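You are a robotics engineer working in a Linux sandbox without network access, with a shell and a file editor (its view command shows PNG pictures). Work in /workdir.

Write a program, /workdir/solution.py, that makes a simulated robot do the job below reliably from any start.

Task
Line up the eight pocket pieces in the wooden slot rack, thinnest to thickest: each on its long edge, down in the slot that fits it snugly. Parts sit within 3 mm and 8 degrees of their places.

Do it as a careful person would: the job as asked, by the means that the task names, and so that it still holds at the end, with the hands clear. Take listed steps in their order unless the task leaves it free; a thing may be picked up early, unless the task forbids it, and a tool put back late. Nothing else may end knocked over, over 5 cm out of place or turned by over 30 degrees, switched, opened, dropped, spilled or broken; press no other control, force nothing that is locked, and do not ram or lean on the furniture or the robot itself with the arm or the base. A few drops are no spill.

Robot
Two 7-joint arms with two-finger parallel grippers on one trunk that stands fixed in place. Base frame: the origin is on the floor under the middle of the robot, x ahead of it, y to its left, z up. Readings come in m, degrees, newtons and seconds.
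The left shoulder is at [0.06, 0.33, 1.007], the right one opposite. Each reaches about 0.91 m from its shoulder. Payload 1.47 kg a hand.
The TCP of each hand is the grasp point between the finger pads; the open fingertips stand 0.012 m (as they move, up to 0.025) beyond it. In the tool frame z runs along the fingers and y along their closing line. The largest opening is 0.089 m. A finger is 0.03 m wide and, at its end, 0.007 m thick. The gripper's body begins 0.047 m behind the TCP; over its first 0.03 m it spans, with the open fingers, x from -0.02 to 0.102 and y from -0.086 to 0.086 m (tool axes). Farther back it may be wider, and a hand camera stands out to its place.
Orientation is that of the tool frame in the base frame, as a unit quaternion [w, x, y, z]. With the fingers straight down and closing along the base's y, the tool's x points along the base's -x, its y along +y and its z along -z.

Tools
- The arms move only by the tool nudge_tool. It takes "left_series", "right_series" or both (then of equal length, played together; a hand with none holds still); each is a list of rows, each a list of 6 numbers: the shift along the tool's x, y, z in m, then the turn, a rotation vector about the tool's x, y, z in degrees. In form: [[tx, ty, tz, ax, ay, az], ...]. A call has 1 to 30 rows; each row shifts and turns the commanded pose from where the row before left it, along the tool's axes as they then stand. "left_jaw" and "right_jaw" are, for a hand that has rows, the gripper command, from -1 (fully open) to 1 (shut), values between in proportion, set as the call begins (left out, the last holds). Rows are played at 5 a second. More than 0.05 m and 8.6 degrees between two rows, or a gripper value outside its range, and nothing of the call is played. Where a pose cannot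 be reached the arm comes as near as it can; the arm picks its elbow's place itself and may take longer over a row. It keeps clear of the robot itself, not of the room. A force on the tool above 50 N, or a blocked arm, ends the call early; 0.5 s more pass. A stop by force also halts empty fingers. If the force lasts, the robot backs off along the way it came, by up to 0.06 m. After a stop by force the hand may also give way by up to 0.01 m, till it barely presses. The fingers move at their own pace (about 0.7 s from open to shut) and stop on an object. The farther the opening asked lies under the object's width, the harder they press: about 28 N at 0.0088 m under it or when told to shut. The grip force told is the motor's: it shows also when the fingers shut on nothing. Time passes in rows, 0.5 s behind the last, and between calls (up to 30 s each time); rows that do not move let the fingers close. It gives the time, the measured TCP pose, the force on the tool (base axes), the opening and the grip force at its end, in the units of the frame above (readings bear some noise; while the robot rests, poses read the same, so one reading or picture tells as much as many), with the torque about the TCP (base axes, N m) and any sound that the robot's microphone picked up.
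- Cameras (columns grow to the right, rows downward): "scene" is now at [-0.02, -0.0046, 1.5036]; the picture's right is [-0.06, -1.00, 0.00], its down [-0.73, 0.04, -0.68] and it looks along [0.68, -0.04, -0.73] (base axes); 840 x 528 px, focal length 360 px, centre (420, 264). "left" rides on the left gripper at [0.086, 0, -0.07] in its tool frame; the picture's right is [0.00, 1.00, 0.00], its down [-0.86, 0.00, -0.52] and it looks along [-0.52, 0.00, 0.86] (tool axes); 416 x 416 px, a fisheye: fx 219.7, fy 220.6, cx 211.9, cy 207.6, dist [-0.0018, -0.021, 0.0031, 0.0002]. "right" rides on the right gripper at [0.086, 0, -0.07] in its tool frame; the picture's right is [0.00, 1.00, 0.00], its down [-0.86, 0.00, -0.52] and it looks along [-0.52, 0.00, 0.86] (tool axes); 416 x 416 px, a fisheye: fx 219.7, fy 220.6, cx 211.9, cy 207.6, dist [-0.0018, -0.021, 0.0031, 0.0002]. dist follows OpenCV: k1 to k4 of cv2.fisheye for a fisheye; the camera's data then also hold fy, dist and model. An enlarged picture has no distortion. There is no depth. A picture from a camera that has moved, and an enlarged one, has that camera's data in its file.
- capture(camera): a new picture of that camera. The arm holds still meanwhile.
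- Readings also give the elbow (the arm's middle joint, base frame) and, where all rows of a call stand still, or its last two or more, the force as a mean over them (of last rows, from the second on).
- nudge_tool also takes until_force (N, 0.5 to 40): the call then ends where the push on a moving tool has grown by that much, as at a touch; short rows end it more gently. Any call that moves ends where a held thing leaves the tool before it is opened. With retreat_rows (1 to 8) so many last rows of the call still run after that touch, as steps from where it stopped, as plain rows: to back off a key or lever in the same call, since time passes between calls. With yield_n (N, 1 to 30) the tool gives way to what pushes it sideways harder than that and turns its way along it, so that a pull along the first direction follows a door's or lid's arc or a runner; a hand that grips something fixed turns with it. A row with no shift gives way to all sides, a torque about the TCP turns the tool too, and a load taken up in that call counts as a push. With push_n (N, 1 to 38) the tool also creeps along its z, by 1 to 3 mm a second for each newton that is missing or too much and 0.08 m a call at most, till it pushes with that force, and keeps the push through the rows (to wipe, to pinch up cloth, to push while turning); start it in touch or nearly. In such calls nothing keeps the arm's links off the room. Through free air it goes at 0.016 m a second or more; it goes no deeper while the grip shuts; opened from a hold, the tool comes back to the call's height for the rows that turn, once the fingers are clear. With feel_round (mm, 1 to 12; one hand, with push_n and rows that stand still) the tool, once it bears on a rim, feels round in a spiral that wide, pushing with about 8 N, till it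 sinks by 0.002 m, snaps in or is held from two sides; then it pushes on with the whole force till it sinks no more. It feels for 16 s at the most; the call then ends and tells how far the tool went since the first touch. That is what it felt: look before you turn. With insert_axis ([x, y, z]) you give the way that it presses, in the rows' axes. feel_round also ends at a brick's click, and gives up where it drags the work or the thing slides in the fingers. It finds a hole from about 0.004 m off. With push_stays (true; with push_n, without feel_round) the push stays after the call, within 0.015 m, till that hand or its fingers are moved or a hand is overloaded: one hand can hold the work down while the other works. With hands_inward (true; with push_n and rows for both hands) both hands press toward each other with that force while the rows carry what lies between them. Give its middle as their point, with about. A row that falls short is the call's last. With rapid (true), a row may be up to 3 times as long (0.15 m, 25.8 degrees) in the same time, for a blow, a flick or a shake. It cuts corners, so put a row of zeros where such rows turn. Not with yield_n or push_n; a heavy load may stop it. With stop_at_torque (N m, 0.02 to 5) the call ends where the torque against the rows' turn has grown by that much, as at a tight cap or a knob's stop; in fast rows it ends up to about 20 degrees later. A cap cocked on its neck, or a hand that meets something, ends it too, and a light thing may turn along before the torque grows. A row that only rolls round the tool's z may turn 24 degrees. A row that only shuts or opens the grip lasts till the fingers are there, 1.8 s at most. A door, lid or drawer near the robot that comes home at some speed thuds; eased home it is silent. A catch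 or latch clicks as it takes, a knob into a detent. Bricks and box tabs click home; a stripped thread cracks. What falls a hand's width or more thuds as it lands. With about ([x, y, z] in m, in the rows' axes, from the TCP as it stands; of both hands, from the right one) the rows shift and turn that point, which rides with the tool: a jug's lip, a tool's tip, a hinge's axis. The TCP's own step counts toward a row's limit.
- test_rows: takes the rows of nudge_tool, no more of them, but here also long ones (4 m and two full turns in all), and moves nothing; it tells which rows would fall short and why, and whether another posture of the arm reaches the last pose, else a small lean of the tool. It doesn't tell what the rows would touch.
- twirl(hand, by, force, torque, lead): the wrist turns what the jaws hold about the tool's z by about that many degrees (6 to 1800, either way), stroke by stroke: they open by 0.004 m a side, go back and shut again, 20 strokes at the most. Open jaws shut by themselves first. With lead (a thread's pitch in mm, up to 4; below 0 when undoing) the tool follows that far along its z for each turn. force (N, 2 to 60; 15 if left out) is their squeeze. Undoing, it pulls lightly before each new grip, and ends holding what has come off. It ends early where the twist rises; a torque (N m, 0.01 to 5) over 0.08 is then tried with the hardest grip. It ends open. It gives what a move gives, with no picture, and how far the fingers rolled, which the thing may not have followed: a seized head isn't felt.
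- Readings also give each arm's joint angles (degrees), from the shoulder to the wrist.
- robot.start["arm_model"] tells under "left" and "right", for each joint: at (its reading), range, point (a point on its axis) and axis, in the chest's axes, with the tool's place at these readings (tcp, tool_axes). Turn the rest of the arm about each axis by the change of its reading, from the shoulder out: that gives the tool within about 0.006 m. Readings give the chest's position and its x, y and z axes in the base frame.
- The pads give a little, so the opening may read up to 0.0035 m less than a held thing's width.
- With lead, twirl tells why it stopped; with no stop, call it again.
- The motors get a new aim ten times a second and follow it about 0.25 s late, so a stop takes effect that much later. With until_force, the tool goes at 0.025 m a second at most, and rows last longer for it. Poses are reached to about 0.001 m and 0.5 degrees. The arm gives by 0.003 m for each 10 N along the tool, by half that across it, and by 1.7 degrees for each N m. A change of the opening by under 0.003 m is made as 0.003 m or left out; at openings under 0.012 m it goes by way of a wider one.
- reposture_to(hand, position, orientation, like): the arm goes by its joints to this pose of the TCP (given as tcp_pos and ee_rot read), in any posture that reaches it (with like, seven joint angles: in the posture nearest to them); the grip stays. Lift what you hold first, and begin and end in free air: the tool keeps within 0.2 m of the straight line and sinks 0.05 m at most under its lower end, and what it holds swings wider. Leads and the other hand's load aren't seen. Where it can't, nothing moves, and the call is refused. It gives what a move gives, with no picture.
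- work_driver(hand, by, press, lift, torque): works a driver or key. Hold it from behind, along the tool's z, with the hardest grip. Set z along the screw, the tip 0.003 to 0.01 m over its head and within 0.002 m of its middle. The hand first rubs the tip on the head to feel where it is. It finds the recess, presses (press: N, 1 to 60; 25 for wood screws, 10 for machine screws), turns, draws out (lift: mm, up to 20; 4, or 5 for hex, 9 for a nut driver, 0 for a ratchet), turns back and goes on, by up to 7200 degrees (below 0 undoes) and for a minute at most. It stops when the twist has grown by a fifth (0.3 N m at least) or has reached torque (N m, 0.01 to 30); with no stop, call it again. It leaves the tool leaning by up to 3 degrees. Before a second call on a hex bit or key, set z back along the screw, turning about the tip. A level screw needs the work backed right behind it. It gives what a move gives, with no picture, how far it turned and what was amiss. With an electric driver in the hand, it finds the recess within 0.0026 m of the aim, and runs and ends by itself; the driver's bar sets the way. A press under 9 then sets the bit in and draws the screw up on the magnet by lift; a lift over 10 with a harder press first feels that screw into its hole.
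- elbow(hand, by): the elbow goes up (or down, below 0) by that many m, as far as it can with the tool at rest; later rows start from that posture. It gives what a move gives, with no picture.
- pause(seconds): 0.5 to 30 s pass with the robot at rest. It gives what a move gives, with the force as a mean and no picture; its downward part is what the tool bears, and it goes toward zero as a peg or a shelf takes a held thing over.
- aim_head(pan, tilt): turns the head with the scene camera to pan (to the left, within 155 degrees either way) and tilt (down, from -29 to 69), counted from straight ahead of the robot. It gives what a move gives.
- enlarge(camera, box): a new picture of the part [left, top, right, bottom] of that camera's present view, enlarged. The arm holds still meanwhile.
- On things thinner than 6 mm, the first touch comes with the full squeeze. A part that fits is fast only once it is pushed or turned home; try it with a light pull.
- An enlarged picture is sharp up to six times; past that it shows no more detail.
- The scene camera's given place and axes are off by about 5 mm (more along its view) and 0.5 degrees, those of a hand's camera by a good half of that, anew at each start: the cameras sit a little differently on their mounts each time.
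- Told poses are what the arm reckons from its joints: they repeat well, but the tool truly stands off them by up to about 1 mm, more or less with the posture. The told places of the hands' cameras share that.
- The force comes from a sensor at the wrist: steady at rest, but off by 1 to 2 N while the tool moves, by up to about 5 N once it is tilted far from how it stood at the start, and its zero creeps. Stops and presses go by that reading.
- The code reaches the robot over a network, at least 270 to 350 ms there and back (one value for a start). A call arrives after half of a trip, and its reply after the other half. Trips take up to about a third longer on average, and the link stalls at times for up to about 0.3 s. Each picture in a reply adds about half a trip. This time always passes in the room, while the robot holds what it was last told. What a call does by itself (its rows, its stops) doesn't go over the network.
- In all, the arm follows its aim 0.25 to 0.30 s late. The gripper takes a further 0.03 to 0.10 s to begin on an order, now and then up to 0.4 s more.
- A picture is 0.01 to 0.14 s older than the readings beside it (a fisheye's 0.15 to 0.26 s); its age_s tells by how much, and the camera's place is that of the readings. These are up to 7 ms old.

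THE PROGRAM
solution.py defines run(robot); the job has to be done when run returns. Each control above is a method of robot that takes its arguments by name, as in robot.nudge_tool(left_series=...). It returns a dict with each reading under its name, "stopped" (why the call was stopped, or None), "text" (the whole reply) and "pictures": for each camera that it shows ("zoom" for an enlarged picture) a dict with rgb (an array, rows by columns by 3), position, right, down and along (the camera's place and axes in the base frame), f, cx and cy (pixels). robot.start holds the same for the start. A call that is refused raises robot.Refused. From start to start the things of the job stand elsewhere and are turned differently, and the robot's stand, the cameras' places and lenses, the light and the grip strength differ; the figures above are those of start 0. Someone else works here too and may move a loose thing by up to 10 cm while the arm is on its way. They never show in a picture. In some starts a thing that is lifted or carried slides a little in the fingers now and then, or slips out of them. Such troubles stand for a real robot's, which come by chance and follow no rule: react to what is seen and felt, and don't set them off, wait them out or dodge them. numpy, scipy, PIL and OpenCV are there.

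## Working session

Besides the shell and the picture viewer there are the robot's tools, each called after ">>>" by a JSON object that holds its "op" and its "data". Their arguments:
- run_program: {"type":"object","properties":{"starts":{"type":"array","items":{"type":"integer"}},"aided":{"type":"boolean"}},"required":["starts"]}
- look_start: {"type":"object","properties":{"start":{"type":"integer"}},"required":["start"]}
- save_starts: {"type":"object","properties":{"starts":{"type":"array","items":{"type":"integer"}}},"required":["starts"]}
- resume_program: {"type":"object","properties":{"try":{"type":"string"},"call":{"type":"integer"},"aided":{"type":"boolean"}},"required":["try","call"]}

Start 0 reads:
clock: 0.0
left_tcp_pos: [0.4463, 0.3389, 1.0193]
left_ee_rot: [0.0, 0.0, 1.0, 0.0]
left_contact_force: [0.0, 0.0, 0.0]
left_moment: [0.0, 0.0, 0.0]
left_finger_gap: 0.0887
left_grip_force: 0.0
left_joint angles: [-67.8, -33.8, 53.3, 124.9, 27.2, 78.3, 154.4]
left_elbow: [0.0471, 0.1871, 1.2681]
right_tcp_pos: [0.3941, -0.55, 1.0998]
right_ee_rot: [0.0, 0.0, 1.0, 0.0]
right_contact_force: [0.0, 0.0, 0.0]
right_moment: [0.0, 0.0, 0.0]
right_finger_gap: 0.0887
right_grip_force: 0.1
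right_joint angles: [-35.3, -14.9, 1.7, 110.6, 0.5, 84.3, 146.2]
right_elbow: [0.041, -0.315, 1.3039]
chest position: [0.0, 0.0, 1.007]
chest axes: [[1.0, -0.0002, 0.0], [0.0002, 1.0, 0.0], [0.0, 0.0, 1.0]]
head pan, tilt: [-3.2, 47.0]
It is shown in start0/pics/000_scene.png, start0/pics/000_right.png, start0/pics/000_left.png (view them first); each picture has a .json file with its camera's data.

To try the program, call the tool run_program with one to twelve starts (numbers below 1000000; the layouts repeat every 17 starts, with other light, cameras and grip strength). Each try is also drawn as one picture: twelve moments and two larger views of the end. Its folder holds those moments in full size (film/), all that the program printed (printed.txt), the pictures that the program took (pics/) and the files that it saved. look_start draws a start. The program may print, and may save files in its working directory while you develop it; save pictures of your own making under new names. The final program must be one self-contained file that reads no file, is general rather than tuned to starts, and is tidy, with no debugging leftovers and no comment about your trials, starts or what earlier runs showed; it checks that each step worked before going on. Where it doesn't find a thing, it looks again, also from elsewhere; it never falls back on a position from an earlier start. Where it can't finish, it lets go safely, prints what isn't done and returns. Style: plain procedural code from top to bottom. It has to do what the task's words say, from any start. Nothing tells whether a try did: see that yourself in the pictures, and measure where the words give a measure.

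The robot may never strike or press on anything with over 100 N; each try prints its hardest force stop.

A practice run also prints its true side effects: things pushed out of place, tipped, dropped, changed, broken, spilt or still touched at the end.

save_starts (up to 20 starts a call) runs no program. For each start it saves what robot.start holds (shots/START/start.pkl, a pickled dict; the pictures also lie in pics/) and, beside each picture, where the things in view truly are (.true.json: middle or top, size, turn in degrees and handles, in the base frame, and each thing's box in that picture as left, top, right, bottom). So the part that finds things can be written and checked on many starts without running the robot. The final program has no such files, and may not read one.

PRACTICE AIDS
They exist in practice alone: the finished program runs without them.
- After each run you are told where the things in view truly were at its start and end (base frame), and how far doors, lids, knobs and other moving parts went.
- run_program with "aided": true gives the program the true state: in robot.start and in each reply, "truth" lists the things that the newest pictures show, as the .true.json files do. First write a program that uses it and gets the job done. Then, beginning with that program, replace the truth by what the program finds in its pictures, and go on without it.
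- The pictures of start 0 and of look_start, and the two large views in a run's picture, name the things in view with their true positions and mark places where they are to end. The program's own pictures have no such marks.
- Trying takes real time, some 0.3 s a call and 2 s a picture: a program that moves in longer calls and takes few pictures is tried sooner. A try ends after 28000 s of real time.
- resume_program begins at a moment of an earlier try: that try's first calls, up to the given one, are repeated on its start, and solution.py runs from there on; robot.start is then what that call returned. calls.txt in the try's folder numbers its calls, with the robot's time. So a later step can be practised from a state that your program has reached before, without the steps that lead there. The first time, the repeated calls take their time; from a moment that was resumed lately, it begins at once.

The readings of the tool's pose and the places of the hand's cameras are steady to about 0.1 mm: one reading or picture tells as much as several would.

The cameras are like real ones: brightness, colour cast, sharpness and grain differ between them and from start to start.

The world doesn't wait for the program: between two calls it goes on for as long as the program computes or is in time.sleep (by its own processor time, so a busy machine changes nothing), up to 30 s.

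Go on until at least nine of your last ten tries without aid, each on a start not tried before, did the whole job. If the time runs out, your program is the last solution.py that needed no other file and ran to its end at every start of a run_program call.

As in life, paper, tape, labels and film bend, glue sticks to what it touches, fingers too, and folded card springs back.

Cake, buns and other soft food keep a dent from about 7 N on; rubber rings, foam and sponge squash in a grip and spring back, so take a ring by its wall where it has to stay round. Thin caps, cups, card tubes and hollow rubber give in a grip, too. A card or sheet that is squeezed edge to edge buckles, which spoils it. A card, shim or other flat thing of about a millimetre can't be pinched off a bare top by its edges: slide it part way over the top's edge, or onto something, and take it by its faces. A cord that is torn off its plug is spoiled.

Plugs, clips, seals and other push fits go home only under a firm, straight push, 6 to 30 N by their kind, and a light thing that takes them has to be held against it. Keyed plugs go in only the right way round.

```bash
cd /workdir; ls -laR . | head -50; cat start0/pics/*.json; nproc; free -g; python3 -c "import numpy, scipy, cv2, PIL; print(numpy.__version__, scipy.__version__, cv2.__version__, PIL.__version__)"; python3 --version; pip list 2>/dev/null
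```

```text
.:
total 16
drwxr-xr-x  4 agent agent 4096 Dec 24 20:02 .
drwxr-xr-x 22 root  root  4096 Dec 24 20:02 ..
drwxr-xr-x  2 agent agent 4096 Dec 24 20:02 pics
drwxr-xr-x  3 agent agent 4096 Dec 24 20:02 start0

./pics:
total 8
drwxr-xr-x 2 agent agent 4096 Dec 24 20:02 .
drwxr-xr-x 4 agent agent 4096 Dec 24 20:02 ..

./start0:
total 12
drwxr-xr-x 3 agent agent 4096 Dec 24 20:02 .
drwxr-xr-x 4 agent agent 4096 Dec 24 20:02 ..
drwxr-xr-x 2 agent agent 4096 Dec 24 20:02 pics

./start0/pics:
total 1144
drwxr-xr-x 2 agent agent   4096 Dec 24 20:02 .
drwxr-xr-x 3 agent agent   4096 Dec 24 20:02 ..
-rw-r--r-- 1 agent agent    271 Jan  1  1970 000_left.json
-rw-r--r-- 1 agent agent 249359 Jan  1  1970 000_left.png
-rw-r--r-- 1 agent agent    269 Jan  1  1970 000_right.json
-rw-r--r-- 1 agent agent 288798 Jan  1  1970 000_right.png
-rw-r--r-- 1 agent agent    199 Jan  1  1970 000_scene.json
-rw-r--r-- 1 agent agent 607656 Jan  1  1970 000_scene.png
{"position": [0.3609, 0.339, 1.0889], "right": [-0.0011, 1.0, -0.001], "down": [0.8557, 0.0015, 0.5175], "along": [0.5175, -0.0002, -0.8557], "f": 219.7, "cx": 211.9, "cy": 207.6, "fy": 220.6, "dist": [-0.0018, -0.021, 0.0031, 0.0002], "model": "fisheye", "age_s": 0.225}{"position": [0.3082, -0.5506, 1.1693], "right": [-0.0011, 1.0, -0.0], "down": [0.8559, 0.001, 0.5173], "along": [0.5173, 0.0007, -0.8559], "f": 219.7, "cx": 211.9, "cy": 207.6, "fy": 220.6, "dist": [-0.0018, -0.021, 0.0031, 0.0002], "model": "fisheye", "age_s": 0.181}{"position": [-0.02, -0.0046, 1.5036], "right": [-0.0562, -0.9984, 0.0], "down": [-0.7298, 0.0411, -0.6825], "along": [0.6814, -0.0384, -0.7309], "f": 359.6, "cx": 420.0, "cy": 264.0, "age_s": 0.041}2
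               total        used        free      shared  buff/cache   available
Mem:               3           0           3           0           0           3
Swap:              0           0           0
2.3.5 1.16.1 4.12.0 12.3.0
Python 3.13.15
```

View /workdir/start0/pics/000_scene.png

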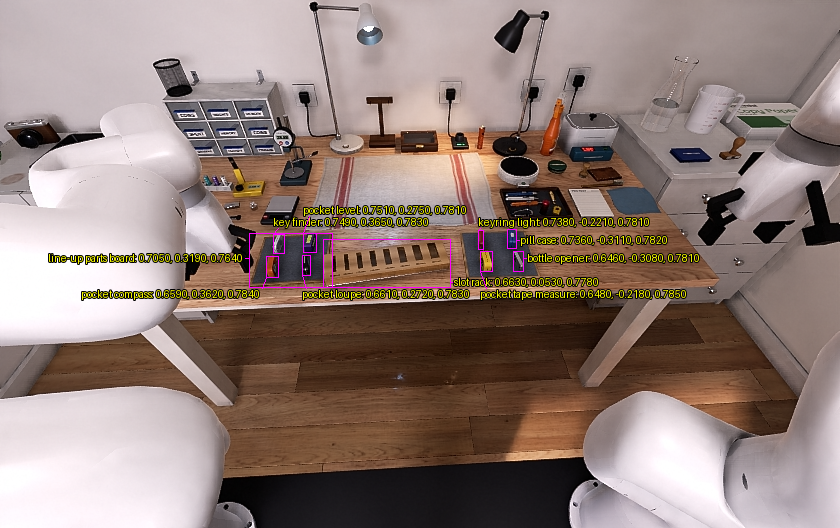

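View /workdir/start0/pics/000_right.png

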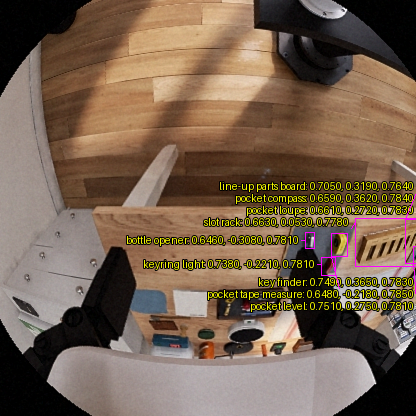

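View /workdir/start0/pics/000_left.png

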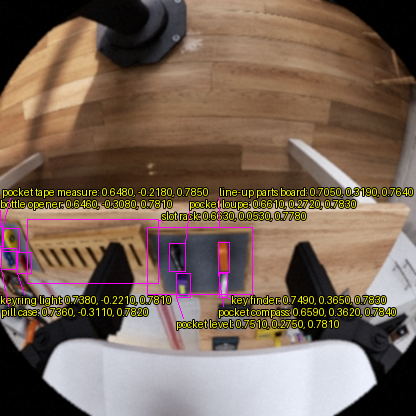

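>>> {"op": "save_starts", "data": {"starts": [0,1,2,3,4,5,6,7,8,9,10,11,12,13,14,15,16]}}

```text
shots/0: start.pkl, pics/000_scene.true.json, pics/000_right.true.json, pics/000_left.true.json
shots/1: start.pkl, pics/000_scene.true.json, pics/000_right.true.json, pics/000_left.true.json
shots/2: start.pkl, pics/000_scene.true.json, pics/000_right.true.json, pics/000_left.true.json
shots/3: start.pkl, pics/000_scene.true.json, pics/000_right.true.json, pics/000_left.true.json
shots/4: start.pkl, pics/000_scene.true.json, pics/000_right.true.json, pics/000_left.true.json
shots/5: start.pkl, pics/000_scene.true.json, pics/000_right.true.json, pics/000_left.true.json
shots/6: start.pkl, pics/000_scene.true.json, pics/000_right.true.json, pics/000_left.true.json
shots/7: start.pkl, pics/000_scene.true.json, pics/000_right.true.json, pics/000_left.true.json
shots/8: start.pkl, pics/000_scene.true.json, pics/000_right.true.json, pics/000_left.true.json
shots/9: start.pkl, pics/000_scene.true.json, pics/000_right.true.json, pics/000_left.true.json
shots/10: start.pkl, pics/000_scene.true.json, pics/000_right.true.json, pics/000_left.true.json
shots/11: start.pkl, pics/000_scene.true.json, pics/000_right.true.json, pics/000_left.true.json
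shots/12: start.pkl, pics/000_scene.true.json, pics/000_right.true.json, pics/000_left.true.json
shots/13: start.pkl, pics/000_scene.true.json, pics/000_right.true.json, pics/000_left.true.json
shots/14: start.pkl, pics/000_scene.true.json, pics/000_right.true.json, pics/000_left.true.json
shots/15: start.pkl, pics/000_scene.true.json, pics/000_right.true.json, pics/000_left.true.json
shots/16: start.pkl, pics/000_scene.true.json, pics/000_right.true.json, pics/000_left.true.json
```

>>> {"op": "look_start", "data": {"start": 1}}

```text
clock: 0.0
left_tcp_pos: [0.4102, 0.2137, 1.0455]
left_ee_rot: [0.0, 0.0, 1.0, 0.0]
left_contact_force: [0.0, 0.0, 0.0]
left_moment: [0.0, 0.0, 0.0]
left_finger_gap: 0.0888
left_grip_force: 0.1
left_joint angles: [70.7, -30.6, -41.3, 124.4, -19.9, 80.1, -142.9]
left_elbow: [0.055, 0.4499, 1.2789]
right_tcp_pos: [0.4695, -0.1769, 1.0116]
right_ee_rot: [0.0, 0.003, 1.0, 0.002]
right_contact_force: [0.0, 0.0, 0.0]
right_moment: [0.0, 0.0, 0.0]
right_finger_gap: 0.0888
right_grip_force: 0.1
right_joint angles: [100.3, -26.5, -68.2, 116.7, -25.2, 75.2, -138.5]
right_elbow: [0.1281, -0.4329, 1.278]
chest position: [-0.0, -0.0001, 1.007]
chest axes: [[1.0, -0.0002, 0.0], [0.0002, 1.0, 0.0], [0.0, 0.0, 1.0]]
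head pan, tilt: [-5.5, 51.1]
pictures: runs/002_start1/pics/000_scene.png, runs/002_start1/pics/000_right.png, runs/002_start1/pics/000_left.png
```

```bash
cd /workdir; ls -R shots/0 runs; cat shots/0/pics/000_scene.true.json; echo; python3 -c "
import pickle
d=pickle.load(open('shots/0/start.pkl','rb'))
for k,v in d.items():
    if k=='pictures':
        for c,p in v.items(): print(c,{kk:(vv.shape if kk=='rgb' else vv) for kk,vv in p.items()})
    else: print(k,':',v)
"
```

```text
runs:
002_start1

runs/002_start1:
pics

runs/002_start1/pics:
000_left.json
000_left.png
000_right.json
000_right.png
000_scene.json
000_scene.png

shots/0:
pics
start.pkl

shots/0/pics:
000_left.json
000_left.png
000_left.true.json
000_right.json
000_right.png
000_right.true.json
000_scene.json
000_scene.png
000_scene.true.json
{"time_s": 0.0, "things": [{"name": "slot rack", "centre": [0.663, 0.053, 0.778], "size": [0.335, 0.096, 0.03], "yaw": -81.0, "tilt": 1, "foot_top_z": [0.76, 0.796], "box": [323, 239, 450, 287]}, {"name": "bottle opener", "centre": [0.646, -0.308, 0.781], "size": [0.008, 0.058, 0.026], "yaw": -83.0, "tilt": 0, "foot_top_z": [0.768, 0.794], "box": [513, 251, 523, 271]}, {"name": "key finder", "centre": [0.749, 0.365, 0.783], "size": [0.01, 0.058, 0.03], "yaw": -94.0, "tilt": 0, "foot_top_z": [0.768, 0.798], "box": [273, 234, 284, 253]}, {"name": "keyring light", "centre": [0.738, -0.221, 0.781], "size": [0.012, 0.058, 0.027], "yaw": 81.0, "tilt": 0, "foot_top_z": [0.768, 0.795], "box": [478, 230, 483, 249]}, {"name": "pocket loupe", "centre": [0.661, 0.272, 0.783], "size": [0.014, 0.058, 0.03], "yaw": -78.0, "tilt": 0, "foot_top_z": [0.768, 0.798], "box": [302, 255, 310, 275]}, {"name": "pocket compass", "centre": [0.659, 0.362, 0.784], "size": [0.016, 0.058, 0.033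], "yaw": 96.0, "tilt": 0, "foot_top_z": [0.768, 0.801], "box": [266, 256, 278, 277]}, {"name": "pill case", "centre": [0.736, -0.311, 0.782], "size": [0.018, 0.058, 0.029], "yaw": -100.0, "tilt": 0, "foot_top_z": [0.768, 0.797], "box": [507, 229, 516, 248]}, {"name": "pocket tape measure", "centre": [0.648, -0.218, 0.785], "size": [0.02, 0.058, 0.034], "yaw": -88.0, "tilt": 0, "foot_top_z": [0.768, 0.802], "box": [480, 251, 492, 271]}, {"name": "pocket level", "centre": [0.751, 0.275, 0.781], "size": [0.022, 0.058, 0.027], "yaw": -92.0, "tilt": 0, "foot_top_z": [0.768, 0.795], "box": [303, 233, 316, 252]}, {"name": "line-up parts board", "centre": [0.705, 0.319, 0.764], "size": [0.2, 0.19, 0.008], "yaw": -88.0, "tilt": 0, "foot_top_z": [0.76, 0.768], "box": [249, 233, 332, 287]}]}
stopped : None
text : clock: 0.0
left_tcp_pos: [0.4463, 0.3389, 1.0193]
left_ee_rot: [0.0, 0.0, 1.0, 0.0]
left_contact_force: [0.0, 0.0, 0.0]
left_moment: [0.0, 0.0, 0.0]
left_finger_gap: 0.0887
left_grip_force: 0.0
left_joint angles: [-67.8, -33.8, 53.3, 124.9, 27.2, 78.3, 154.4]
left_elbow: [0.0471, 0.1871, 1.2681]
right_tcp_pos: [0.3941, -0.55, 1.0998]
right_ee_rot: [0.0, 0.0, 1.0, 0.0]
right_contact_force: [0.0, 0.0, 0.0]
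right_moment: [0.0, 0.0, 0.0]
right_finger_gap: 0.0887
right_grip_force: 0.1
right_joint angles: [-35.3, -14.9, 1.7, 110.6, 0.5, 84.3, 146.2]
right_elbow: [0.041, -0.315, 1.3039]
chest position: [0.0, 0.0, 1.007]
chest axes: [[1.0, -0.0002, 0.0], [0.0002, 1.0, 0.0], [0.0, 0.0, 1.0]]
head pan, tilt: [-3.2, 47.0]
clock : 0.0
left_tcp_pos : [0.4463, 0.3389, 1.0193]
left_ee_rot : [0.0, 0.0, 1.0, 0.0]
left_contact_force : [0.0, 0.0, 0.0]
left_moment : [0.0, 0.0, 0.0]
left_finger_gap : 0.0887
left_grip_force : 0.0
left_joint angles : [-67.8, -33.8, 53.3, 124.9, 27.2, 78.3, 154.4]
left_elbow : [0.0471, 0.1871, 1.2681]
right_tcp_pos : [0.3941, -0.55, 1.0998]
right_ee_rot : [0.0, 0.0, 1.0, 0.0]
right_contact_force : [0.0, 0.0, 0.0]
right_moment : [0.0, 0.0, 0.0]
right_finger_gap : 0.0887
right_grip_force : 0.1
right_joint angles : [-35.3, -14.9, 1.7, 110.6, 0.5, 84.3, 146.2]
right_elbow : [0.041, -0.315, 1.3039]
chest position : [0.0, 0.0, 1.007]
chest axes : [[1.0, -0.0002, 0.0], [0.0002, 1.0, 0.0], [0.0, 0.0, 1.0]]
head pan, tilt : [-3.2, 47.0]
scene {'position': array([-0.02  , -0.0046,  1.5036]), 'right': array([-0.0562, -0.9984,  0.    ]), 'down': array([-0.7298,  0.0411, -0.6825]), 'along': array([ 0.6814, -0.0384, -0.7309]), 'f': 359.6, 'cx': 420.0, 'cy': 264.0, 'age_s': 0.041, 'rgb': (528, 840, 3)}
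right {'position': array([ 0.3082, -0.5506,  1.1693]), 'right': array([-0.0011,  1.    , -0.    ]), 'down': array([0.8559, 0.001 , 0.5173]), 'along': array([ 5.173e-01,  7.000e-04, -8.559e-01]), 'f': 219.7, 'cx': 211.9, 'cy': 207.6, 'fy': 220.6, 'dist': array([-0.0018, -0.021 ,  0.0031,  0.0002]), 'model': 'fisheye', 'age_s': 0.181, 'rgb': (416, 416, 3)}
left {'position': array([0.3609, 0.339 , 1.0889]), 'right': array([-0.0011,  1.    , -0.001 ]), 'down': array([0.8557, 0.0015, 0.5175]), 'along': array([ 5.175e-01, -2.000e-04, -8.557e-01]), 'f': 219.7, 'cx': 211.9, 'cy': 207.6, 'fy': 220.6, 'dist': array([-0.0018, -0.021 ,  0.0031,  0.0002]), 'model': 'fisheye', 'age_s': 0.225, 'rgb': (416, 416, 3)}
arm_model : {'left': {'at': [-67.81, -33.79, 53.34, 124.86, 27.15, 78.31, 154.43], 'range': [[-175.0, 175.0], [-116.0, 118.0], [-175.0, 175.0], [-3.0, 181.0], [-175.0, 175.0], [-95.0, 178.0], [-175.0, 175.0]], 'point': [[0.06, 0.33, 0.0], [0.06, 0.33, 0.0], [-0.0015, 0.1791, 0.2435], [0.0473, 0.1873, 0.2609], [0.3777, 0.3063, 0.2591], [0.3777, 0.3063, 0.2591], [0.4463, 0.3391, 0.1622]], 'axis': [[0.0, 0.0, -1.0], [-0.926, 0.3776, 0.0], [0.21, 0.515, -0.8311], [-0.3012, 0.8428, 0.4462], [-0.8833, -0.4228, 0.2025], [-0.432, 0.9019, -0.0009], [-0.0005, 0.0007, 1.0]], 'slides': [False, False, False, False, False, False, False], 'tcp': [0.4463, 0.339, 0.0124], 'tool_axes': [[-1.0, -0.0003, -0.0005], [-0.0003, 1.0, -0.0007], [0.0005, -0.0007, -1.0]]}, 'right': {'at': [-35.33, -14.88, 1.66, 110.59, 0.46, 84.27, 146.2], 'range': [[-175.0, 175.0], [-116.0, 118.0], [-175.0, 175.0], [-3.0, 181.0], [-175.0, 175.0], [-95.0, 178.0], [-175.0, 175.0]], 'point': [[0.06, -0.33, 0.0], [0.06, -0.33, 0.0], [-0.0014, -0.2865, 0.2832], [0.0409, -0.3146, 0.2966], [0.3309, -0.5078, 0.3397], [0.3309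, -0.5078, 0.3397], [0.3941, -0.55, 0.2427]], 'axis': [[0.0, 0.0, 1.0], [0.5783, 0.8159, 0.0], [-0.2096, 0.1485, 0.9665], [0.5552, 0.8317, -0.0074], [0.8272, -0.5531, -0.0995], [0.5559, 0.8313, 0.0006], [0.0005, 0.0003, -1.0]], 'slides': [False, False, False, False, False, False, False], 'tcp': [0.3942, -0.55, 0.0929], 'tool_axes': [[-1.0, -0.0005, -0.0005], [-0.0005, 1.0, 0.0003], [0.0005, 0.0003, -1.0]]}}
```

View /workdir/runs/002_start1/pics/000_scene.png

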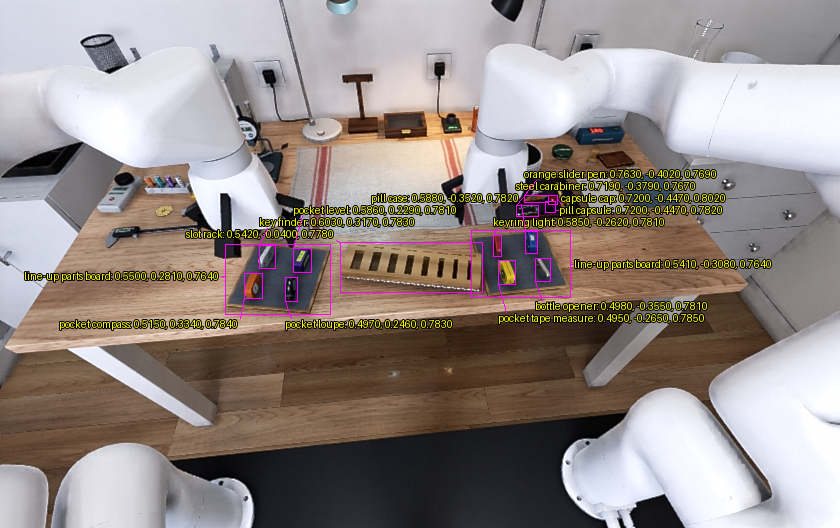

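```bash
cd /workdir; cat > tab.py <<'E'
import json,pickle,sys
for s in range(17):
    T={}
    for c in ['scene','left','right']:
        for t in json.load(open(f'shots/{s}/pics/000_{c}.true.json'))['things']:
            T[(t['name'],tuple(t['centre']))]=t
    d=pickle.load(open(f'shots/{s}/start.pkl','rb'))
    print('---',s,d['left_tcp_pos'],d['right_tcp_pos'],d['head pan, tilt'],d['chest position'], d['left_joint angles'],d['right_joint angles'])
    for k,t in T.items():
        print('  ',t['name'].ljust(22),t['centre'],t['size'],t['yaw'],t['tilt'],t['foot_top_z'],{k:v for k,v in t.items() if k not in('name','centre','size','yaw','tilt','foot_top_z','box')} or '')
E
python3 tab.py
```

```text
--- 0 [0.4463, 0.3389, 1.0193] [0.3941, -0.55, 1.0998] [-3.2, 47.0] [0.0, 0.0, 1.007] [-67.8, -33.8, 53.3, 124.9, 27.2, 78.3, 154.4] [-35.3, -14.9, 1.7, 110.6, 0.5, 84.3, 146.2]
   slot rack              [0.663, 0.053, 0.778] [0.335, 0.096, 0.03] -81.0 1 [0.76, 0.796] 
   bottle opener          [0.646, -0.308, 0.781] [0.008, 0.058, 0.026] -83.0 0 [0.768, 0.794] 
   key finder             [0.749, 0.365, 0.783] [0.01, 0.058, 0.03] -94.0 0 [0.768, 0.798] 
   keyring light          [0.738, -0.221, 0.781] [0.012, 0.058, 0.027] 81.0 0 [0.768, 0.795] 
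   pocket loupe           [0.661, 0.272, 0.783] [0.014, 0.058, 0.03] -78.0 0 [0.768, 0.798] 
   pocket compass         [0.659, 0.362, 0.784] [0.016, 0.058, 0.033] 96.0 0 [0.768, 0.801] 
   pill case              [0.736, -0.311, 0.782] [0.018, 0.058, 0.029] -100.0 0 [0.768, 0.797] 
   pocket tape measure    [0.648, -0.218, 0.785] [0.02, 0.058, 0.034] -88.0 0 [0.768, 0.802] 
   pocket level           [0.751, 0.275, 0.781] [0.022, 0.058, 0.027] -92.0 0 [0.768, 0.795] 
   line-up parts board    [0.705, 0.319, 0.764] [0.2, 0.19, 0.008] -88.0 0 [0.76, 0.768] 
--- 1 [0.4102, 0.2137, 1.0455] [0.4695, -0.1769, 1.0116] [-5.5, 51.1] [-0.0, -0.0001, 1.007] [70.7, -30.6, -41.3, 124.4, -19.9, 80.1, -142.9] [100.3, -26.5, -68.2, 116.7, -25.2, 75.2, -138.5]
   slot rack              [0.542, -0.04, 0.778] [0.335, 0.096, 0.03] 77.0 1 [0.76, 0.796] 
   bottle opener          [0.498, -0.355, 0.781] [0.008, 0.058, 0.026] -81.0 0 [0.768, 0.794] 
   key finder             [0.603, 0.317, 0.783] [0.01, 0.058, 0.03] -107.0 0 [0.768, 0.798] 
   keyring light          [0.585, -0.262, 0.781] [0.012, 0.058, 0.027] 83.0 0 [0.768, 0.795] 
   pocket loupe           [0.497, 0.246, 0.783] [0.014, 0.058, 0.03] -91.0 0 [0.768, 0.798] 
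   pocket compass         [0.515, 0.334, 0.784] [0.016, 0.058, 0.033] 83.0 0 [0.768, 0.801] 
   pill case              [0.588, -0.352, 0.782] [0.018, 0.058, 0.029] -98.0 0 [0.768, 0.797] 
   pocket tape measure    [0.495, -0.265, 0.785] [0.02, 0.058, 0.034] -86.0 0 [0.768, 0.802] 
   pocket level           [0.586, 0.229, 0.781] [0.022, 0.058, 0.027] -105.0 0 [0.768, 0.795] 
   line-up parts board    [0.541, -0.308, 0.764] [0.2, 0.19, 0.008] -89.0 0 [0.76, 0.768] 
   line-up parts board    [0.55, 0.281, 0.764] [0.2, 0.19, 0.008] -101.0 0 [0.76, 0.768] 
   steel carabiner        [0.719, -0.379, 0.767] [0.073, 0.037, 0.008] -82.0 0 [0.763, 0.771] 
   capsule cap            [0.72, -0.447, 0.802] [0.023, 0.023, 0.014] -90.0 0 [0.795, 0.808] 
   pill capsule           [0.72, -0.447, 0.782] [0.022, 0.022, 0.037] -90.0 0 [0.764, 0.801] 
   orange slider pen      [0.763, -0.402, 0.769] [0.108, 0.012, 0.011] -86.0 0 [0.764, 0.775] 
--- 2 [0.4605, 0.2706, 1.0295] [0.4456, -0.1275, 1.0572] [5.5, 52.2] [0.0, 0.0, 1.0069] [71.9, -26.3, -52.9, 120.6, -21.3, 76.8, -153.0] [47.5, -9.0, -18.2, 111.4, -2.9, 77.2, -149.7]
   slot rack              [0.531, 0.006, 0.775] [0.335, 0.096, 0.03] 109.0 0 [0.76, 0.79] 
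   bottle opener          [0.517, -0.373, 0.781] [0.008, 0.058, 0.026] -75.0 0 [0.768, 0.794] 
   key finder             [0.594, 0.378, 0.783] [0.01, 0.058, 0.03] -103.0 0 [0.768, 0.798] 
   keyring light          [0.595, -0.273, 0.781] [0.012, 0.058, 0.027] 89.0 0 [0.768, 0.795] 
   pocket loupe           [0.494, 0.299, 0.783] [0.014, 0.058, 0.03] -87.0 0 [0.768, 0.798] 
   pocket compass         [0.504, 0.389, 0.784] [0.016, 0.058, 0.033] 87.0 0 [0.768, 0.801] 
   pill case              [0.606, -0.362, 0.782] [0.018, 0.058, 0.029] -92.0 0 [0.768, 0.797] 
   pocket tape measure    [0.506, -0.283, 0.785] [0.02, 0.058, 0.034] -80.0 0 [0.768, 0.802] 
   pocket level           [0.583, 0.289, 0.781] [0.022, 0.058, 0.027] -101.0 0 [0.768, 0.795] 
   line-up parts board    [0.544, 0.339, 0.764] [0.2, 0.19, 0.008] -97.0 0 [0.76, 0.768] 
   line-up parts board    [0.556, -0.323, 0.764] [0.2, 0.19, 0.008] -83.0 0 [0.76, 0.768] 
   pocket scale           [0.772, 0.398, 0.769] [0.092, 0.135, 0.019] -93.0 0 [0.76, 0.779] 
--- 3 [0.4371, 0.4245, 1.0323] [0.4626, -0.0186, 1.0194] [6.3, 50.4] [-0.0001, 0.0, 1.007] [-38.1, -18.8, 20.9, 123.8, 6.8, 74.0, 159.8] [29.0, 6.1, 9.2, 101.1, -1.0, 72.9, -141.5]
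   slot rack              [0.6, 0.103, 0.775] [0.335, 0.096, 0.03] -93.0 0 [0.76, 0.79] 
   bottle opener          [0.506, -0.234, 0.781] [0.008, 0.058, 0.026] -81.0 0 [0.768, 0.794] 
   key finder             [0.606, 0.492, 0.783] [0.01, 0.058, 0.03] -97.0 0 [0.768, 0.798] 
   keyring light          [0.595, -0.142, 0.781] [0.012, 0.058, 0.027] 83.0 0 [0.768, 0.795] 
   pocket loupe           [0.514, 0.404, 0.783] [0.014, 0.058, 0.03] -81.0 0 [0.768, 0.798] 
   pocket compass         [0.516, 0.494, 0.784] [0.016, 0.058, 0.033] 93.0 0 [0.768, 0.801] 
   pill case              [0.596, -0.232, 0.782] [0.018, 0.058, 0.029] -98.0 0 [0.768, 0.797] 
   pocket tape measure    [0.505, -0.144, 0.785] [0.02, 0.058, 0.034] -86.0 0 [0.768, 0.802] 
   pocket level           [0.604, 0.402, 0.781] [0.022, 0.058, 0.027] -95.0 0 [0.768, 0.795] 
   line-up parts board    [0.56, 0.448, 0.764] [0.2, 0.19, 0.008] -91.0 0 [0.76, 0.768] 
   line-up parts board    [0.551, -0.188, 0.764] [0.2, 0.19, 0.008] -89.0 0 [0.76, 0.768] 
   pocket scale           [0.772, 0.498, 0.769] [0.092, 0.135, 0.019] -93.0 0 [0.76, 0.779] 
   steel carabiner        [0.719, -0.279, 0.767] [0.073, 0.037, 0.008] -82.0 0 [0.763, 0.771] 
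--- 4 [0.4654, 0.377, 1.0897] [0.4594, -0.0593, 1.0204] [5.4, 48.7] [-0.0002, 0.0, 1.0073] [-73.6, -26.1, 52.7, 110.1, 20.5, 86.6, 154.8] [30.0, 0.7, 4.2, 107.3, -0.1, 71.9, -145.8]
   slot rack              [0.661, 0.037, 0.775] [0.335, 0.096, 0.03] -93.0 0 [0.76, 0.79] 
   bottle opener          [0.565, -0.295, 0.781] [0.008, 0.058, 0.026] -82.0 0 [0.768, 0.794] 
   key finder             [0.654, 0.394, 0.783] [0.01, 0.058, 0.03] -99.0 0 [0.768, 0.798] 
   keyring light          [0.655, -0.205, 0.781] [0.012, 0.058, 0.027] 82.0 0 [0.768, 0.795] 
   pocket loupe           [0.559, 0.309, 0.783] [0.014, 0.058, 0.03] -83.0 0 [0.768, 0.798] 
   pocket compass         [0.564, 0.399, 0.784] [0.016, 0.058, 0.033] 91.0 0 [0.768, 0.801] 
   pill case              [0.655, -0.295, 0.782] [0.018, 0.058, 0.029] -99.0 0 [0.768, 0.797] 
   pocket tape measure    [0.565, -0.205, 0.785] [0.02, 0.058, 0.034] -87.0 0 [0.768, 0.802] 
   pocket level           [0.649, 0.304, 0.781] [0.022, 0.058, 0.027] -97.0 0 [0.768, 0.795] 
   line-up parts board    [0.61, -0.25, 0.764] [0.2, 0.19, 0.008] -90.0 0 [0.76, 0.768] 
   line-up parts board    [0.606, 0.352, 0.764] [0.2, 0.19, 0.008] -93.0 0 [0.76, 0.768] 
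--- 5 [0.3993, 0.2338, 1.0845] [0.4011, -0.5399, 1.0639] [11.0, 39.3] [-0.0001, -0.0001, 1.0071] [83.5, -41.8, -45.7, 119.4, -28.6, 92.2, -135.1] [-50.1, -16.0, 15.9, 116.8, 4.4, 78.6, 144.4]
   slot rack              [0.697, 0.026, 0.778] [0.335, 0.096, 0.03] -96.0 1 [0.76, 0.796] 
   bottle opener          [0.64, -0.289, 0.781] [0.008, 0.058, 0.026] -82.0 0 [0.768, 0.794] 
   key finder             [0.762, 0.427, 0.783] [0.01, 0.058, 0.03] -95.0 0 [0.768, 0.798] 
   keyring light          [0.729, -0.198, 0.781] [0.012, 0.058, 0.027] 82.0 0 [0.768, 0.795] 
   pocket loupe           [0.673, 0.336, 0.783] [0.014, 0.058, 0.03] -79.0 0 [0.768, 0.798] 
   pocket compass         [0.672, 0.426, 0.784] [0.016, 0.058, 0.033] 95.0 0 [0.768, 0.801] 
   pill case              [0.73, -0.288, 0.782] [0.018, 0.058, 0.029] -99.0 0 [0.768, 0.797] 
   pocket tape measure    [0.639, -0.199, 0.785] [0.02, 0.058, 0.034] -87.0 0 [0.768, 0.802] 
   pocket level           [0.763, 0.337, 0.781] [0.022, 0.058, 0.027] -93.0 0 [0.768, 0.795] 
--- 6 [0.4928, 0.3793, 1.0352] [0.4966, -0.1037, 1.041] [6.7, 49.4] [0.0001, 0.0001, 1.0069] [-86.6, -27.7, 66.4, 113.6, 25.7, 79.4, 152.1] [12.7, 2.5, 15.1, 101.9, -0.7, 75.7, -152.1]
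   slot rack              [0.659, 0.087, 0.775] [0.335, 0.096, 0.03] -89.0 0 [0.76, 0.79] 
   bottle opener          [0.546, -0.286, 0.781] [0.008, 0.058, 0.026] -90.0 0 [0.768, 0.794] 
   key finder             [0.654, 0.43, 0.783] [0.01, 0.058, 0.03] -103.0 0 [0.768, 0.798] 
   keyring light          [0.648, -0.21, 0.781] [0.012, 0.058, 0.027] 74.0 0 [0.768, 0.795] 
   pocket loupe           [0.554, 0.352, 0.783] [0.014, 0.058, 0.03] -87.0 0 [0.768, 0.798] 
   pocket compass         [0.565, 0.441, 0.784] [0.016, 0.058, 0.033] 87.0 0 [0.768, 0.801] 
   pill case              [0.635, -0.299, 0.782] [0.018, 0.058, 0.029] -107.0 0 [0.768, 0.797] 
   pocket tape measure    [0.559, -0.197, 0.785] [0.02, 0.058, 0.034] -95.0 0 [0.768, 0.802] 
   pocket level           [0.643, 0.341, 0.781] [0.022, 0.058, 0.027] -101.0 0 [0.768, 0.795] 
   line-up parts board    [0.604, 0.391, 0.764] [0.2, 0.19, 0.008] -97.0 0 [0.76, 0.768] 
   line-up parts board    [0.597, -0.248, 0.764] [0.2, 0.19, 0.008] -98.0 0 [0.76, 0.768] 
   steel carabiner        [0.769, -0.279, 0.767] [0.073, 0.037, 0.008] -82.0 0 [0.763, 0.771] 
   capsule cap            [0.77, -0.347, 0.802] [0.023, 0.023, 0.014] -90.0 0 [0.795, 0.808] 
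   pocket scale           [0.822, 0.498, 0.769] [0.092, 0.135, 0.019] -93.0 0 [0.76, 0.779] 
   pill capsule           [0.77, -0.347, 0.782] [0.022, 0.022, 0.037] -90.0 0 [0.764, 0.801] 
--- 7 [0.329, 0.6262, 1.0324] [0.3759, -0.1097, 1.1093] [0.0, 49.7] [-0.0, -0.0001, 1.007] [-33.0, -15.6, -13.1, 121.8, -3.6, 73.5, 135.5] [56.2, -18.4, -17.2, 111.3, -5.4, 86.4, -139.9]
   slot rack              [0.584, -0.007, 0.778] [0.335, 0.096, 0.03] 107.0 1 [0.76, 0.796] 
   bottle opener          [0.559, -0.411, 0.781] [0.008, 0.058, 0.026] -87.0 0 [0.768, 0.794] 
   key finder             [0.668, 0.31, 0.783] [0.01, 0.058, 0.03] -94.0 0 [0.768, 0.798] 
   keyring light          [0.657, -0.329, 0.781] [0.012, 0.058, 0.027] 77.0 0 [0.768, 0.795] 
   pocket loupe           [0.581, 0.217, 0.783] [0.014, 0.058, 0.03] -78.0 0 [0.768, 0.798] 
   pocket compass         [0.578, 0.307, 0.784] [0.016, 0.058, 0.033] 96.0 0 [0.768, 0.801] 
   pill case              [0.649, -0.419, 0.782] [0.018, 0.058, 0.029] -104.0 0 [0.768, 0.797] 
   pocket tape measure    [0.568, -0.321, 0.785] [0.02, 0.058, 0.034] -92.0 0 [0.768, 0.802] 
   pocket level           [0.671, 0.22, 0.781] [0.022, 0.058, 0.027] -92.0 0 [0.768, 0.795] 
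--- 8 [0.3351, 0.6209, 1.0549] [0.459, -0.6568, 1.0408] [0.9, 54.6] [-0.0003, -0.0001, 1.0069] [-55.3, -15.4, 7.6, 118.3, 2.0, 77.0, 131.5] [-17.2, 7.9, -23.9, 96.0, 3.3, 76.8, 138.3]
   slot rack              [0.651, -0.044, 0.775] [0.335, 0.096, 0.03] -63.0 0 [0.76, 0.79] 
   bottle opener          [0.607, -0.42, 0.781] [0.008, 0.058, 0.026] -81.0 0 [0.768, 0.794] 
   key finder             [0.711, 0.309, 0.783] [0.01, 0.058, 0.03] -103.0 0 [0.768, 0.798] 
   keyring light          [0.694, -0.327, 0.781] [0.012, 0.058, 0.027] 83.0 0 [0.768, 0.795] 
   pocket loupe           [0.611, 0.23, 0.783] [0.014, 0.058, 0.03] -87.0 0 [0.768, 0.798] 
   pocket compass         [0.621, 0.32, 0.784] [0.016, 0.058, 0.033] 87.0 0 [0.768, 0.801] 
   pill case              [0.697, -0.417, 0.782] [0.018, 0.058, 0.029] -98.0 0 [0.768, 0.797] 
   pocket tape measure    [0.605, -0.33, 0.785] [0.02, 0.058, 0.034] -86.0 0 [0.768, 0.802] 
   pocket level           [0.7, 0.22, 0.781] [0.022, 0.058, 0.027] -101.0 0 [0.768, 0.795] 
   line-up parts board    [0.651, -0.374, 0.764] [0.2, 0.19, 0.008] -89.0 0 [0.76, 0.768] 
--- 9 [0.4156, 0.203, 1.0341] [0.3647, -0.1419, 1.0979] [0.7, 50.2] [-0.0001, -0.0001, 1.0071] [38.4, -20.6, -15.9, 125.6, -5.8, 74.3, -155.1] [58.2, -24.8, -20.4, 117.7, -8.4, 85.8, -139.8]
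   slot rack              [0.58, -0.032, 0.778] [0.335, 0.096, 0.03] -103.0 1 [0.76, 0.796] 
   bottle opener          [0.549, -0.391, 0.781] [0.008, 0.058, 0.026] -81.0 0 [0.768, 0.794] 
   key finder             [0.643, 0.286, 0.783] [0.01, 0.058, 0.03] -95.0 0 [0.768, 0.798] 
   keyring light          [0.637, -0.3, 0.781] [0.012, 0.058, 0.027] 83.0 0 [0.768, 0.795] 
   pocket loupe           [0.555, 0.194, 0.783] [0.014, 0.058, 0.03] -79.0 0 [0.768, 0.798] 
   pocket compass         [0.553, 0.284, 0.784] [0.016, 0.058, 0.033] 95.0 0 [0.768, 0.801] 
   pill case              [0.639, -0.39, 0.782] [0.018, 0.058, 0.029] -98.0 0 [0.768, 0.797] 
   pocket tape measure    [0.547, -0.301, 0.785] [0.02, 0.058, 0.034] -86.0 0 [0.768, 0.802] 
   pocket level           [0.645, 0.196, 0.781] [0.022, 0.058, 0.027] -93.0 0 [0.768, 0.795] 
   line-up parts board    [0.599, 0.24, 0.764] [0.2, 0.19, 0.008] -89.0 0 [0.76, 0.768] 
--- 10 [0.3902, 0.2488, 1.0746] [0.44, -0.1426, 1.0651] [-3.5, 51.5] [-0.0001, 0.0, 1.0069] [82.2, -46.0, -45.0, 122.8, -30.8, 92.8, -134.2] [82.5, -17.5, -48.5, 112.0, -13.2, 80.0, -142.4]
   slot rack              [0.567, -0.061, 0.775] [0.335, 0.096, 0.03] -78.0 0 [0.76, 0.79] 
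   bottle opener          [0.517, -0.423, 0.781] [0.008, 0.058, 0.026] -71.0 0 [0.768, 0.794] 
   key finder             [0.618, 0.324, 0.783] [0.01, 0.058, 0.03] -97.0 0 [0.768, 0.798] 
   keyring light          [0.589, -0.318, 0.781] [0.012, 0.058, 0.027] 93.0 0 [0.768, 0.795] 
   pocket loupe           [0.526, 0.235, 0.783] [0.014, 0.058, 0.03] -81.0 0 [0.768, 0.798] 
   pocket compass         [0.528, 0.325, 0.784] [0.016, 0.058, 0.033] 93.0 0 [0.768, 0.801] 
   pill case              [0.606, -0.406, 0.782] [0.018, 0.058, 0.029] -88.0 0 [0.768, 0.797] 
   pocket tape measure    [0.501, -0.334, 0.785] [0.02, 0.058, 0.034] -76.0 0 [0.768, 0.802] 
   pocket level           [0.616, 0.234, 0.781] [0.022, 0.058, 0.027] -95.0 0 [0.768, 0.795] 
   line-up parts board    [0.572, 0.279, 0.764] [0.2, 0.19, 0.008] -91.0 0 [0.76, 0.768] 
   line-up parts board    [0.553, -0.37, 0.764] [0.2, 0.19, 0.008] -79.0 0 [0.76, 0.768] 
--- 11 [0.4302, 0.1712, 1.0771] [0.3727, -0.1193, 1.0706] [-0.4, 48.7] [0.0, -0.0, 1.0069] [39.2, -15.3, -13.8, 114.2, -3.6, 80.6, -153.1] [62.3, -22.0, -23.1, 119.8, -8.5, 80.5, -138.1]
   slot rack              [0.591, -0.063, 0.775] [0.335, 0.096, 0.03] 94.0 0 [0.76, 0.79] 
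   bottle opener          [0.561, -0.407, 0.781] [0.008, 0.058, 0.026] -76.0 0 [0.768, 0.794] 
   key finder             [0.659, 0.329, 0.783] [0.01, 0.058, 0.03] -92.0 0 [0.768, 0.798] 
   keyring light          [0.641, -0.308, 0.781] [0.012, 0.058, 0.027] 88.0 0 [0.768, 0.795] 
   pocket loupe           [0.575, 0.234, 0.783] [0.014, 0.058, 0.03] -76.0 0 [0.768, 0.798] 
   pocket compass         [0.569, 0.324, 0.784] [0.016, 0.058, 0.033] 98.0 0 [0.768, 0.801] 
   pill case              [0.651, -0.398, 0.782] [0.018, 0.058, 0.029] -93.0 0 [0.768, 0.797] 
   pocket tape measure    [0.552, -0.318, 0.785] [0.02, 0.058, 0.034] -81.0 0 [0.768, 0.802] 
   pocket level           [0.665, 0.24, 0.781] [0.022, 0.058, 0.027] -90.0 0 [0.768, 0.795] 
   line-up parts board    [0.617, 0.282, 0.764] [0.2, 0.19, 0.008] -86.0 0 [0.76, 0.768] 
   line-up parts board    [0.601, -0.358, 0.764] [0.2, 0.19, 0.008] -84.0 0 [0.76, 0.768] 
--- 12 [0.3947, 0.2416, 1.0763] [0.458, -0.0654, 1.0294] [2.0, 50.0] [-0.0001, -0.0, 1.007] [45.0, -28.5, -23.1, 123.4, -10.8, 83.3, -154.2] [28.0, -0.2, 5.6, 106.8, 0.0, 73.4, -146.4]
   slot rack              [0.609, 0.01, 0.775] [0.335, 0.096, 0.03] -86.0 0 [0.76, 0.79] 
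   bottle opener          [0.548, -0.333, 0.781] [0.008, 0.058, 0.026] -82.0 0 [0.768, 0.794] 
   key finder             [0.643, 0.377, 0.783] [0.01, 0.058, 0.03] -99.0 0 [0.768, 0.798] 
   keyring light          [0.637, -0.242, 0.781] [0.012, 0.058, 0.027] 82.0 0 [0.768, 0.795] 
   pocket loupe           [0.549, 0.292, 0.783] [0.014, 0.058, 0.03] -83.0 0 [0.768, 0.798] 
   pocket compass         [0.553, 0.382, 0.784] [0.016, 0.058, 0.033] 91.0 0 [0.768, 0.801] 
   pill case              [0.638, -0.332, 0.782] [0.018, 0.058, 0.029] -99.0 0 [0.768, 0.797] 
   pocket tape measure    [0.547, -0.243, 0.785] [0.02, 0.058, 0.034] -87.0 0 [0.768, 0.802] 
   pocket level           [0.639, 0.287, 0.781] [0.022, 0.058, 0.027] -97.0 0 [0.768, 0.795] 
   line-up parts board    [0.593, -0.287, 0.764] [0.2, 0.19, 0.008] -90.0 0 [0.76, 0.768] 
   line-up parts board    [0.596, 0.335, 0.764] [0.2, 0.19, 0.008] -93.0 0 [0.76, 0.768] 
--- 13 [0.3375, 0.6191, 1.0261] [0.4567, -0.66, 1.04] [-0.6, 56.0] [0.0001, -0.0001, 1.0071] [-54.9, -15.2, 7.7, 122.8, 2.1, 72.2, 131.9] [-17.7, 7.9, -23.8, 96.2, 3.3, 76.6, 137.9]
   slot rack              [0.727, -0.048, 0.775] [0.335, 0.096, 0.03] -100.0 0 [0.76, 0.79] 
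   bottle opener          [0.657, -0.42, 0.781] [0.008, 0.058, 0.026] -75.0 0 [0.768, 0.794] 
   key finder             [0.74, 0.306, 0.783] [0.01, 0.058, 0.03] -100.0 0 [0.768, 0.798] 
   keyring light          [0.736, -0.32, 0.781] [0.012, 0.058, 0.027] 89.0 0 [0.768, 0.795] 
   pocket loupe           [0.643, 0.223, 0.783] [0.014, 0.058, 0.03] -84.0 0 [0.768, 0.798] 
   pocket compass         [0.65, 0.312, 0.784] [0.016, 0.058, 0.033] 90.0 0 [0.768, 0.801] 
   pill case              [0.746, -0.41, 0.782] [0.018, 0.058, 0.029] -92.0 0 [0.768, 0.797] 
   pocket tape measure    [0.646, -0.331, 0.785] [0.02, 0.058, 0.034] -80.0 0 [0.768, 0.802] 
   pocket level           [0.733, 0.216, 0.781] [0.022, 0.058, 0.027] -98.0 0 [0.768, 0.795] 
--- 14 [0.4041, 0.3579, 1.1144] [0.3864, -0.0653, 1.0692] [6.0, 48.5] [0.0001, 0.0001, 1.007] [-63.6, -36.5, 39.6, 115.5, 22.4, 94.0, 151.6] [37.4, -11.5, 1.5, 112.4, 0.2, 79.1, -141.2]
   slot rack              [0.623, 0.092, 0.775] [0.335, 0.096, 0.03] -93.0 0 [0.76, 0.79] 
   bottle opener          [0.576, -0.29, 0.781] [0.008, 0.058, 0.026] -80.0 0 [0.768, 0.794] 
   key finder             [0.655, 0.465, 0.783] [0.01, 0.058, 0.03] -102.0 0 [0.768, 0.798] 
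   keyring light          [0.663, -0.196, 0.781] [0.012, 0.058, 0.027] 84.0 0 [0.768, 0.795] 
   pocket loupe           [0.556, 0.384, 0.783] [0.014, 0.058, 0.03] -86.0 0 [0.768, 0.798] 
   pocket compass         [0.565, 0.474, 0.784] [0.016, 0.058, 0.033] 88.0 0 [0.768, 0.801] 
   pill case              [0.666, -0.286, 0.782] [0.018, 0.058, 0.029] -97.0 0 [0.768, 0.797] 
   pocket tape measure    [0.573, -0.2, 0.785] [0.02, 0.058, 0.034] -85.0 0 [0.768, 0.802] 
   pocket level           [0.646, 0.375, 0.781] [0.022, 0.058, 0.027] -100.0 0 [0.768, 0.795] 
   line-up parts board    [0.605, 0.425, 0.764] [0.2, 0.19, 0.008] -96.0 0 [0.76, 0.768] 
   line-up parts board    [0.619, -0.243, 0.764] [0.2, 0.19, 0.008] -88.0 0 [0.76, 0.768] 
--- 15 [0.3872, 0.2538, 1.1133] [0.3959, -0.5482, 1.0737] [5.1, 46.2] [-0.0001, -0.0, 1.007] [76.6, -41.1, -40.6, 116.7, -25.5, 96.1, -139.1] [-50.0, -15.8, 14.6, 115.1, 4.0, 80.2, 143.4]
   slot rack              [0.739, 0.041, 0.775] [0.335, 0.096, 0.03] -86.0 0 [0.76, 0.79] 
   bottle opener          [0.638, -0.327, 0.781] [0.008, 0.058, 0.026] -81.0 0 [0.768, 0.794] 
   key finder             [0.744, 0.402, 0.783] [0.01, 0.058, 0.03] -86.0 0 [0.768, 0.798] 
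   keyring light          [0.726, -0.236, 0.781] [0.012, 0.058, 0.027] 83.0 0 [0.768, 0.795] 
   pocket loupe           [0.671, 0.297, 0.783] [0.014, 0.058, 0.03] -70.0 0 [0.768, 0.798] 
   pocket compass         [0.655, 0.386, 0.784] [0.016, 0.058, 0.033] 104.0 0 [0.768, 0.801] 
   pill case              [0.728, -0.326, 0.782] [0.018, 0.058, 0.029] -98.0 0 [0.768, 0.797] 
   pocket tape measure    [0.636, -0.237, 0.785] [0.02, 0.058, 0.034] -86.0 0 [0.768, 0.802] 
   pocket level           [0.76, 0.313, 0.781] [0.022, 0.058, 0.027] -84.0 0 [0.768, 0.795] 
--- 16 [0.3294, 0.6262, 1.0853] [0.38, -0.094, 1.0839] [-4.4, 45.5] [-0.0, 0.0, 1.007] [-51.7, -15.1, 3.4, 113.2, 0.9, 81.9, 131.4] [48.1, -15.9, -10.0, 113.9, -2.7, 81.8, -141.1]
   slot rack              [0.694, -0.071, 0.778] [0.335, 0.096, 0.03] 74.0 1 [0.76, 0.796] 
   bottle opener          [0.662, -0.385, 0.781] [0.008, 0.058, 0.026] -81.0 0 [0.768, 0.794] 
   key finder             [0.735, 0.357, 0.783] [0.01, 0.058, 0.03] -93.0 0 [0.768, 0.798] 
   keyring light          [0.75, -0.293, 0.781] [0.012, 0.058, 0.027] 83.0 0 [0.768, 0.795] 
   pocket loupe           [0.651, 0.262, 0.783] [0.014, 0.058, 0.03] -77.0 0 [0.768, 0.798] 
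   pocket compass         [0.646, 0.352, 0.784] [0.016, 0.058, 0.033] 97.0 0 [0.768, 0.801] 
   pill case              [0.752, -0.383, 0.782] [0.018, 0.058, 0.029] -98.0 0 [0.768, 0.797] 
   pocket tape measure    [0.66, -0.295, 0.785] [0.02, 0.058, 0.034] -86.0 0 [0.768, 0.802] 
   pocket level           [0.741, 0.267, 0.781] [0.022, 0.058, 0.027] -91.0 0 [0.768, 0.795] 
```

```bash
cd /workdir; python3 -c "
from PIL import Image
W=Image.new('RGB',(840*2,528*3))
for k,ss in enumerate([range(0,6),range(6,12),range(12,17)]):
    W=Image.new('RGB',(840*2,528*3))
    for i,s in enumerate(ss):
        W.paste(Image.open(f'shots/{s}/pics/000_scene.png'),((i%2)*840,(i//2)*528))
    W.save(f'pics/all{k}.png')
"
```

```text
(no output)
```

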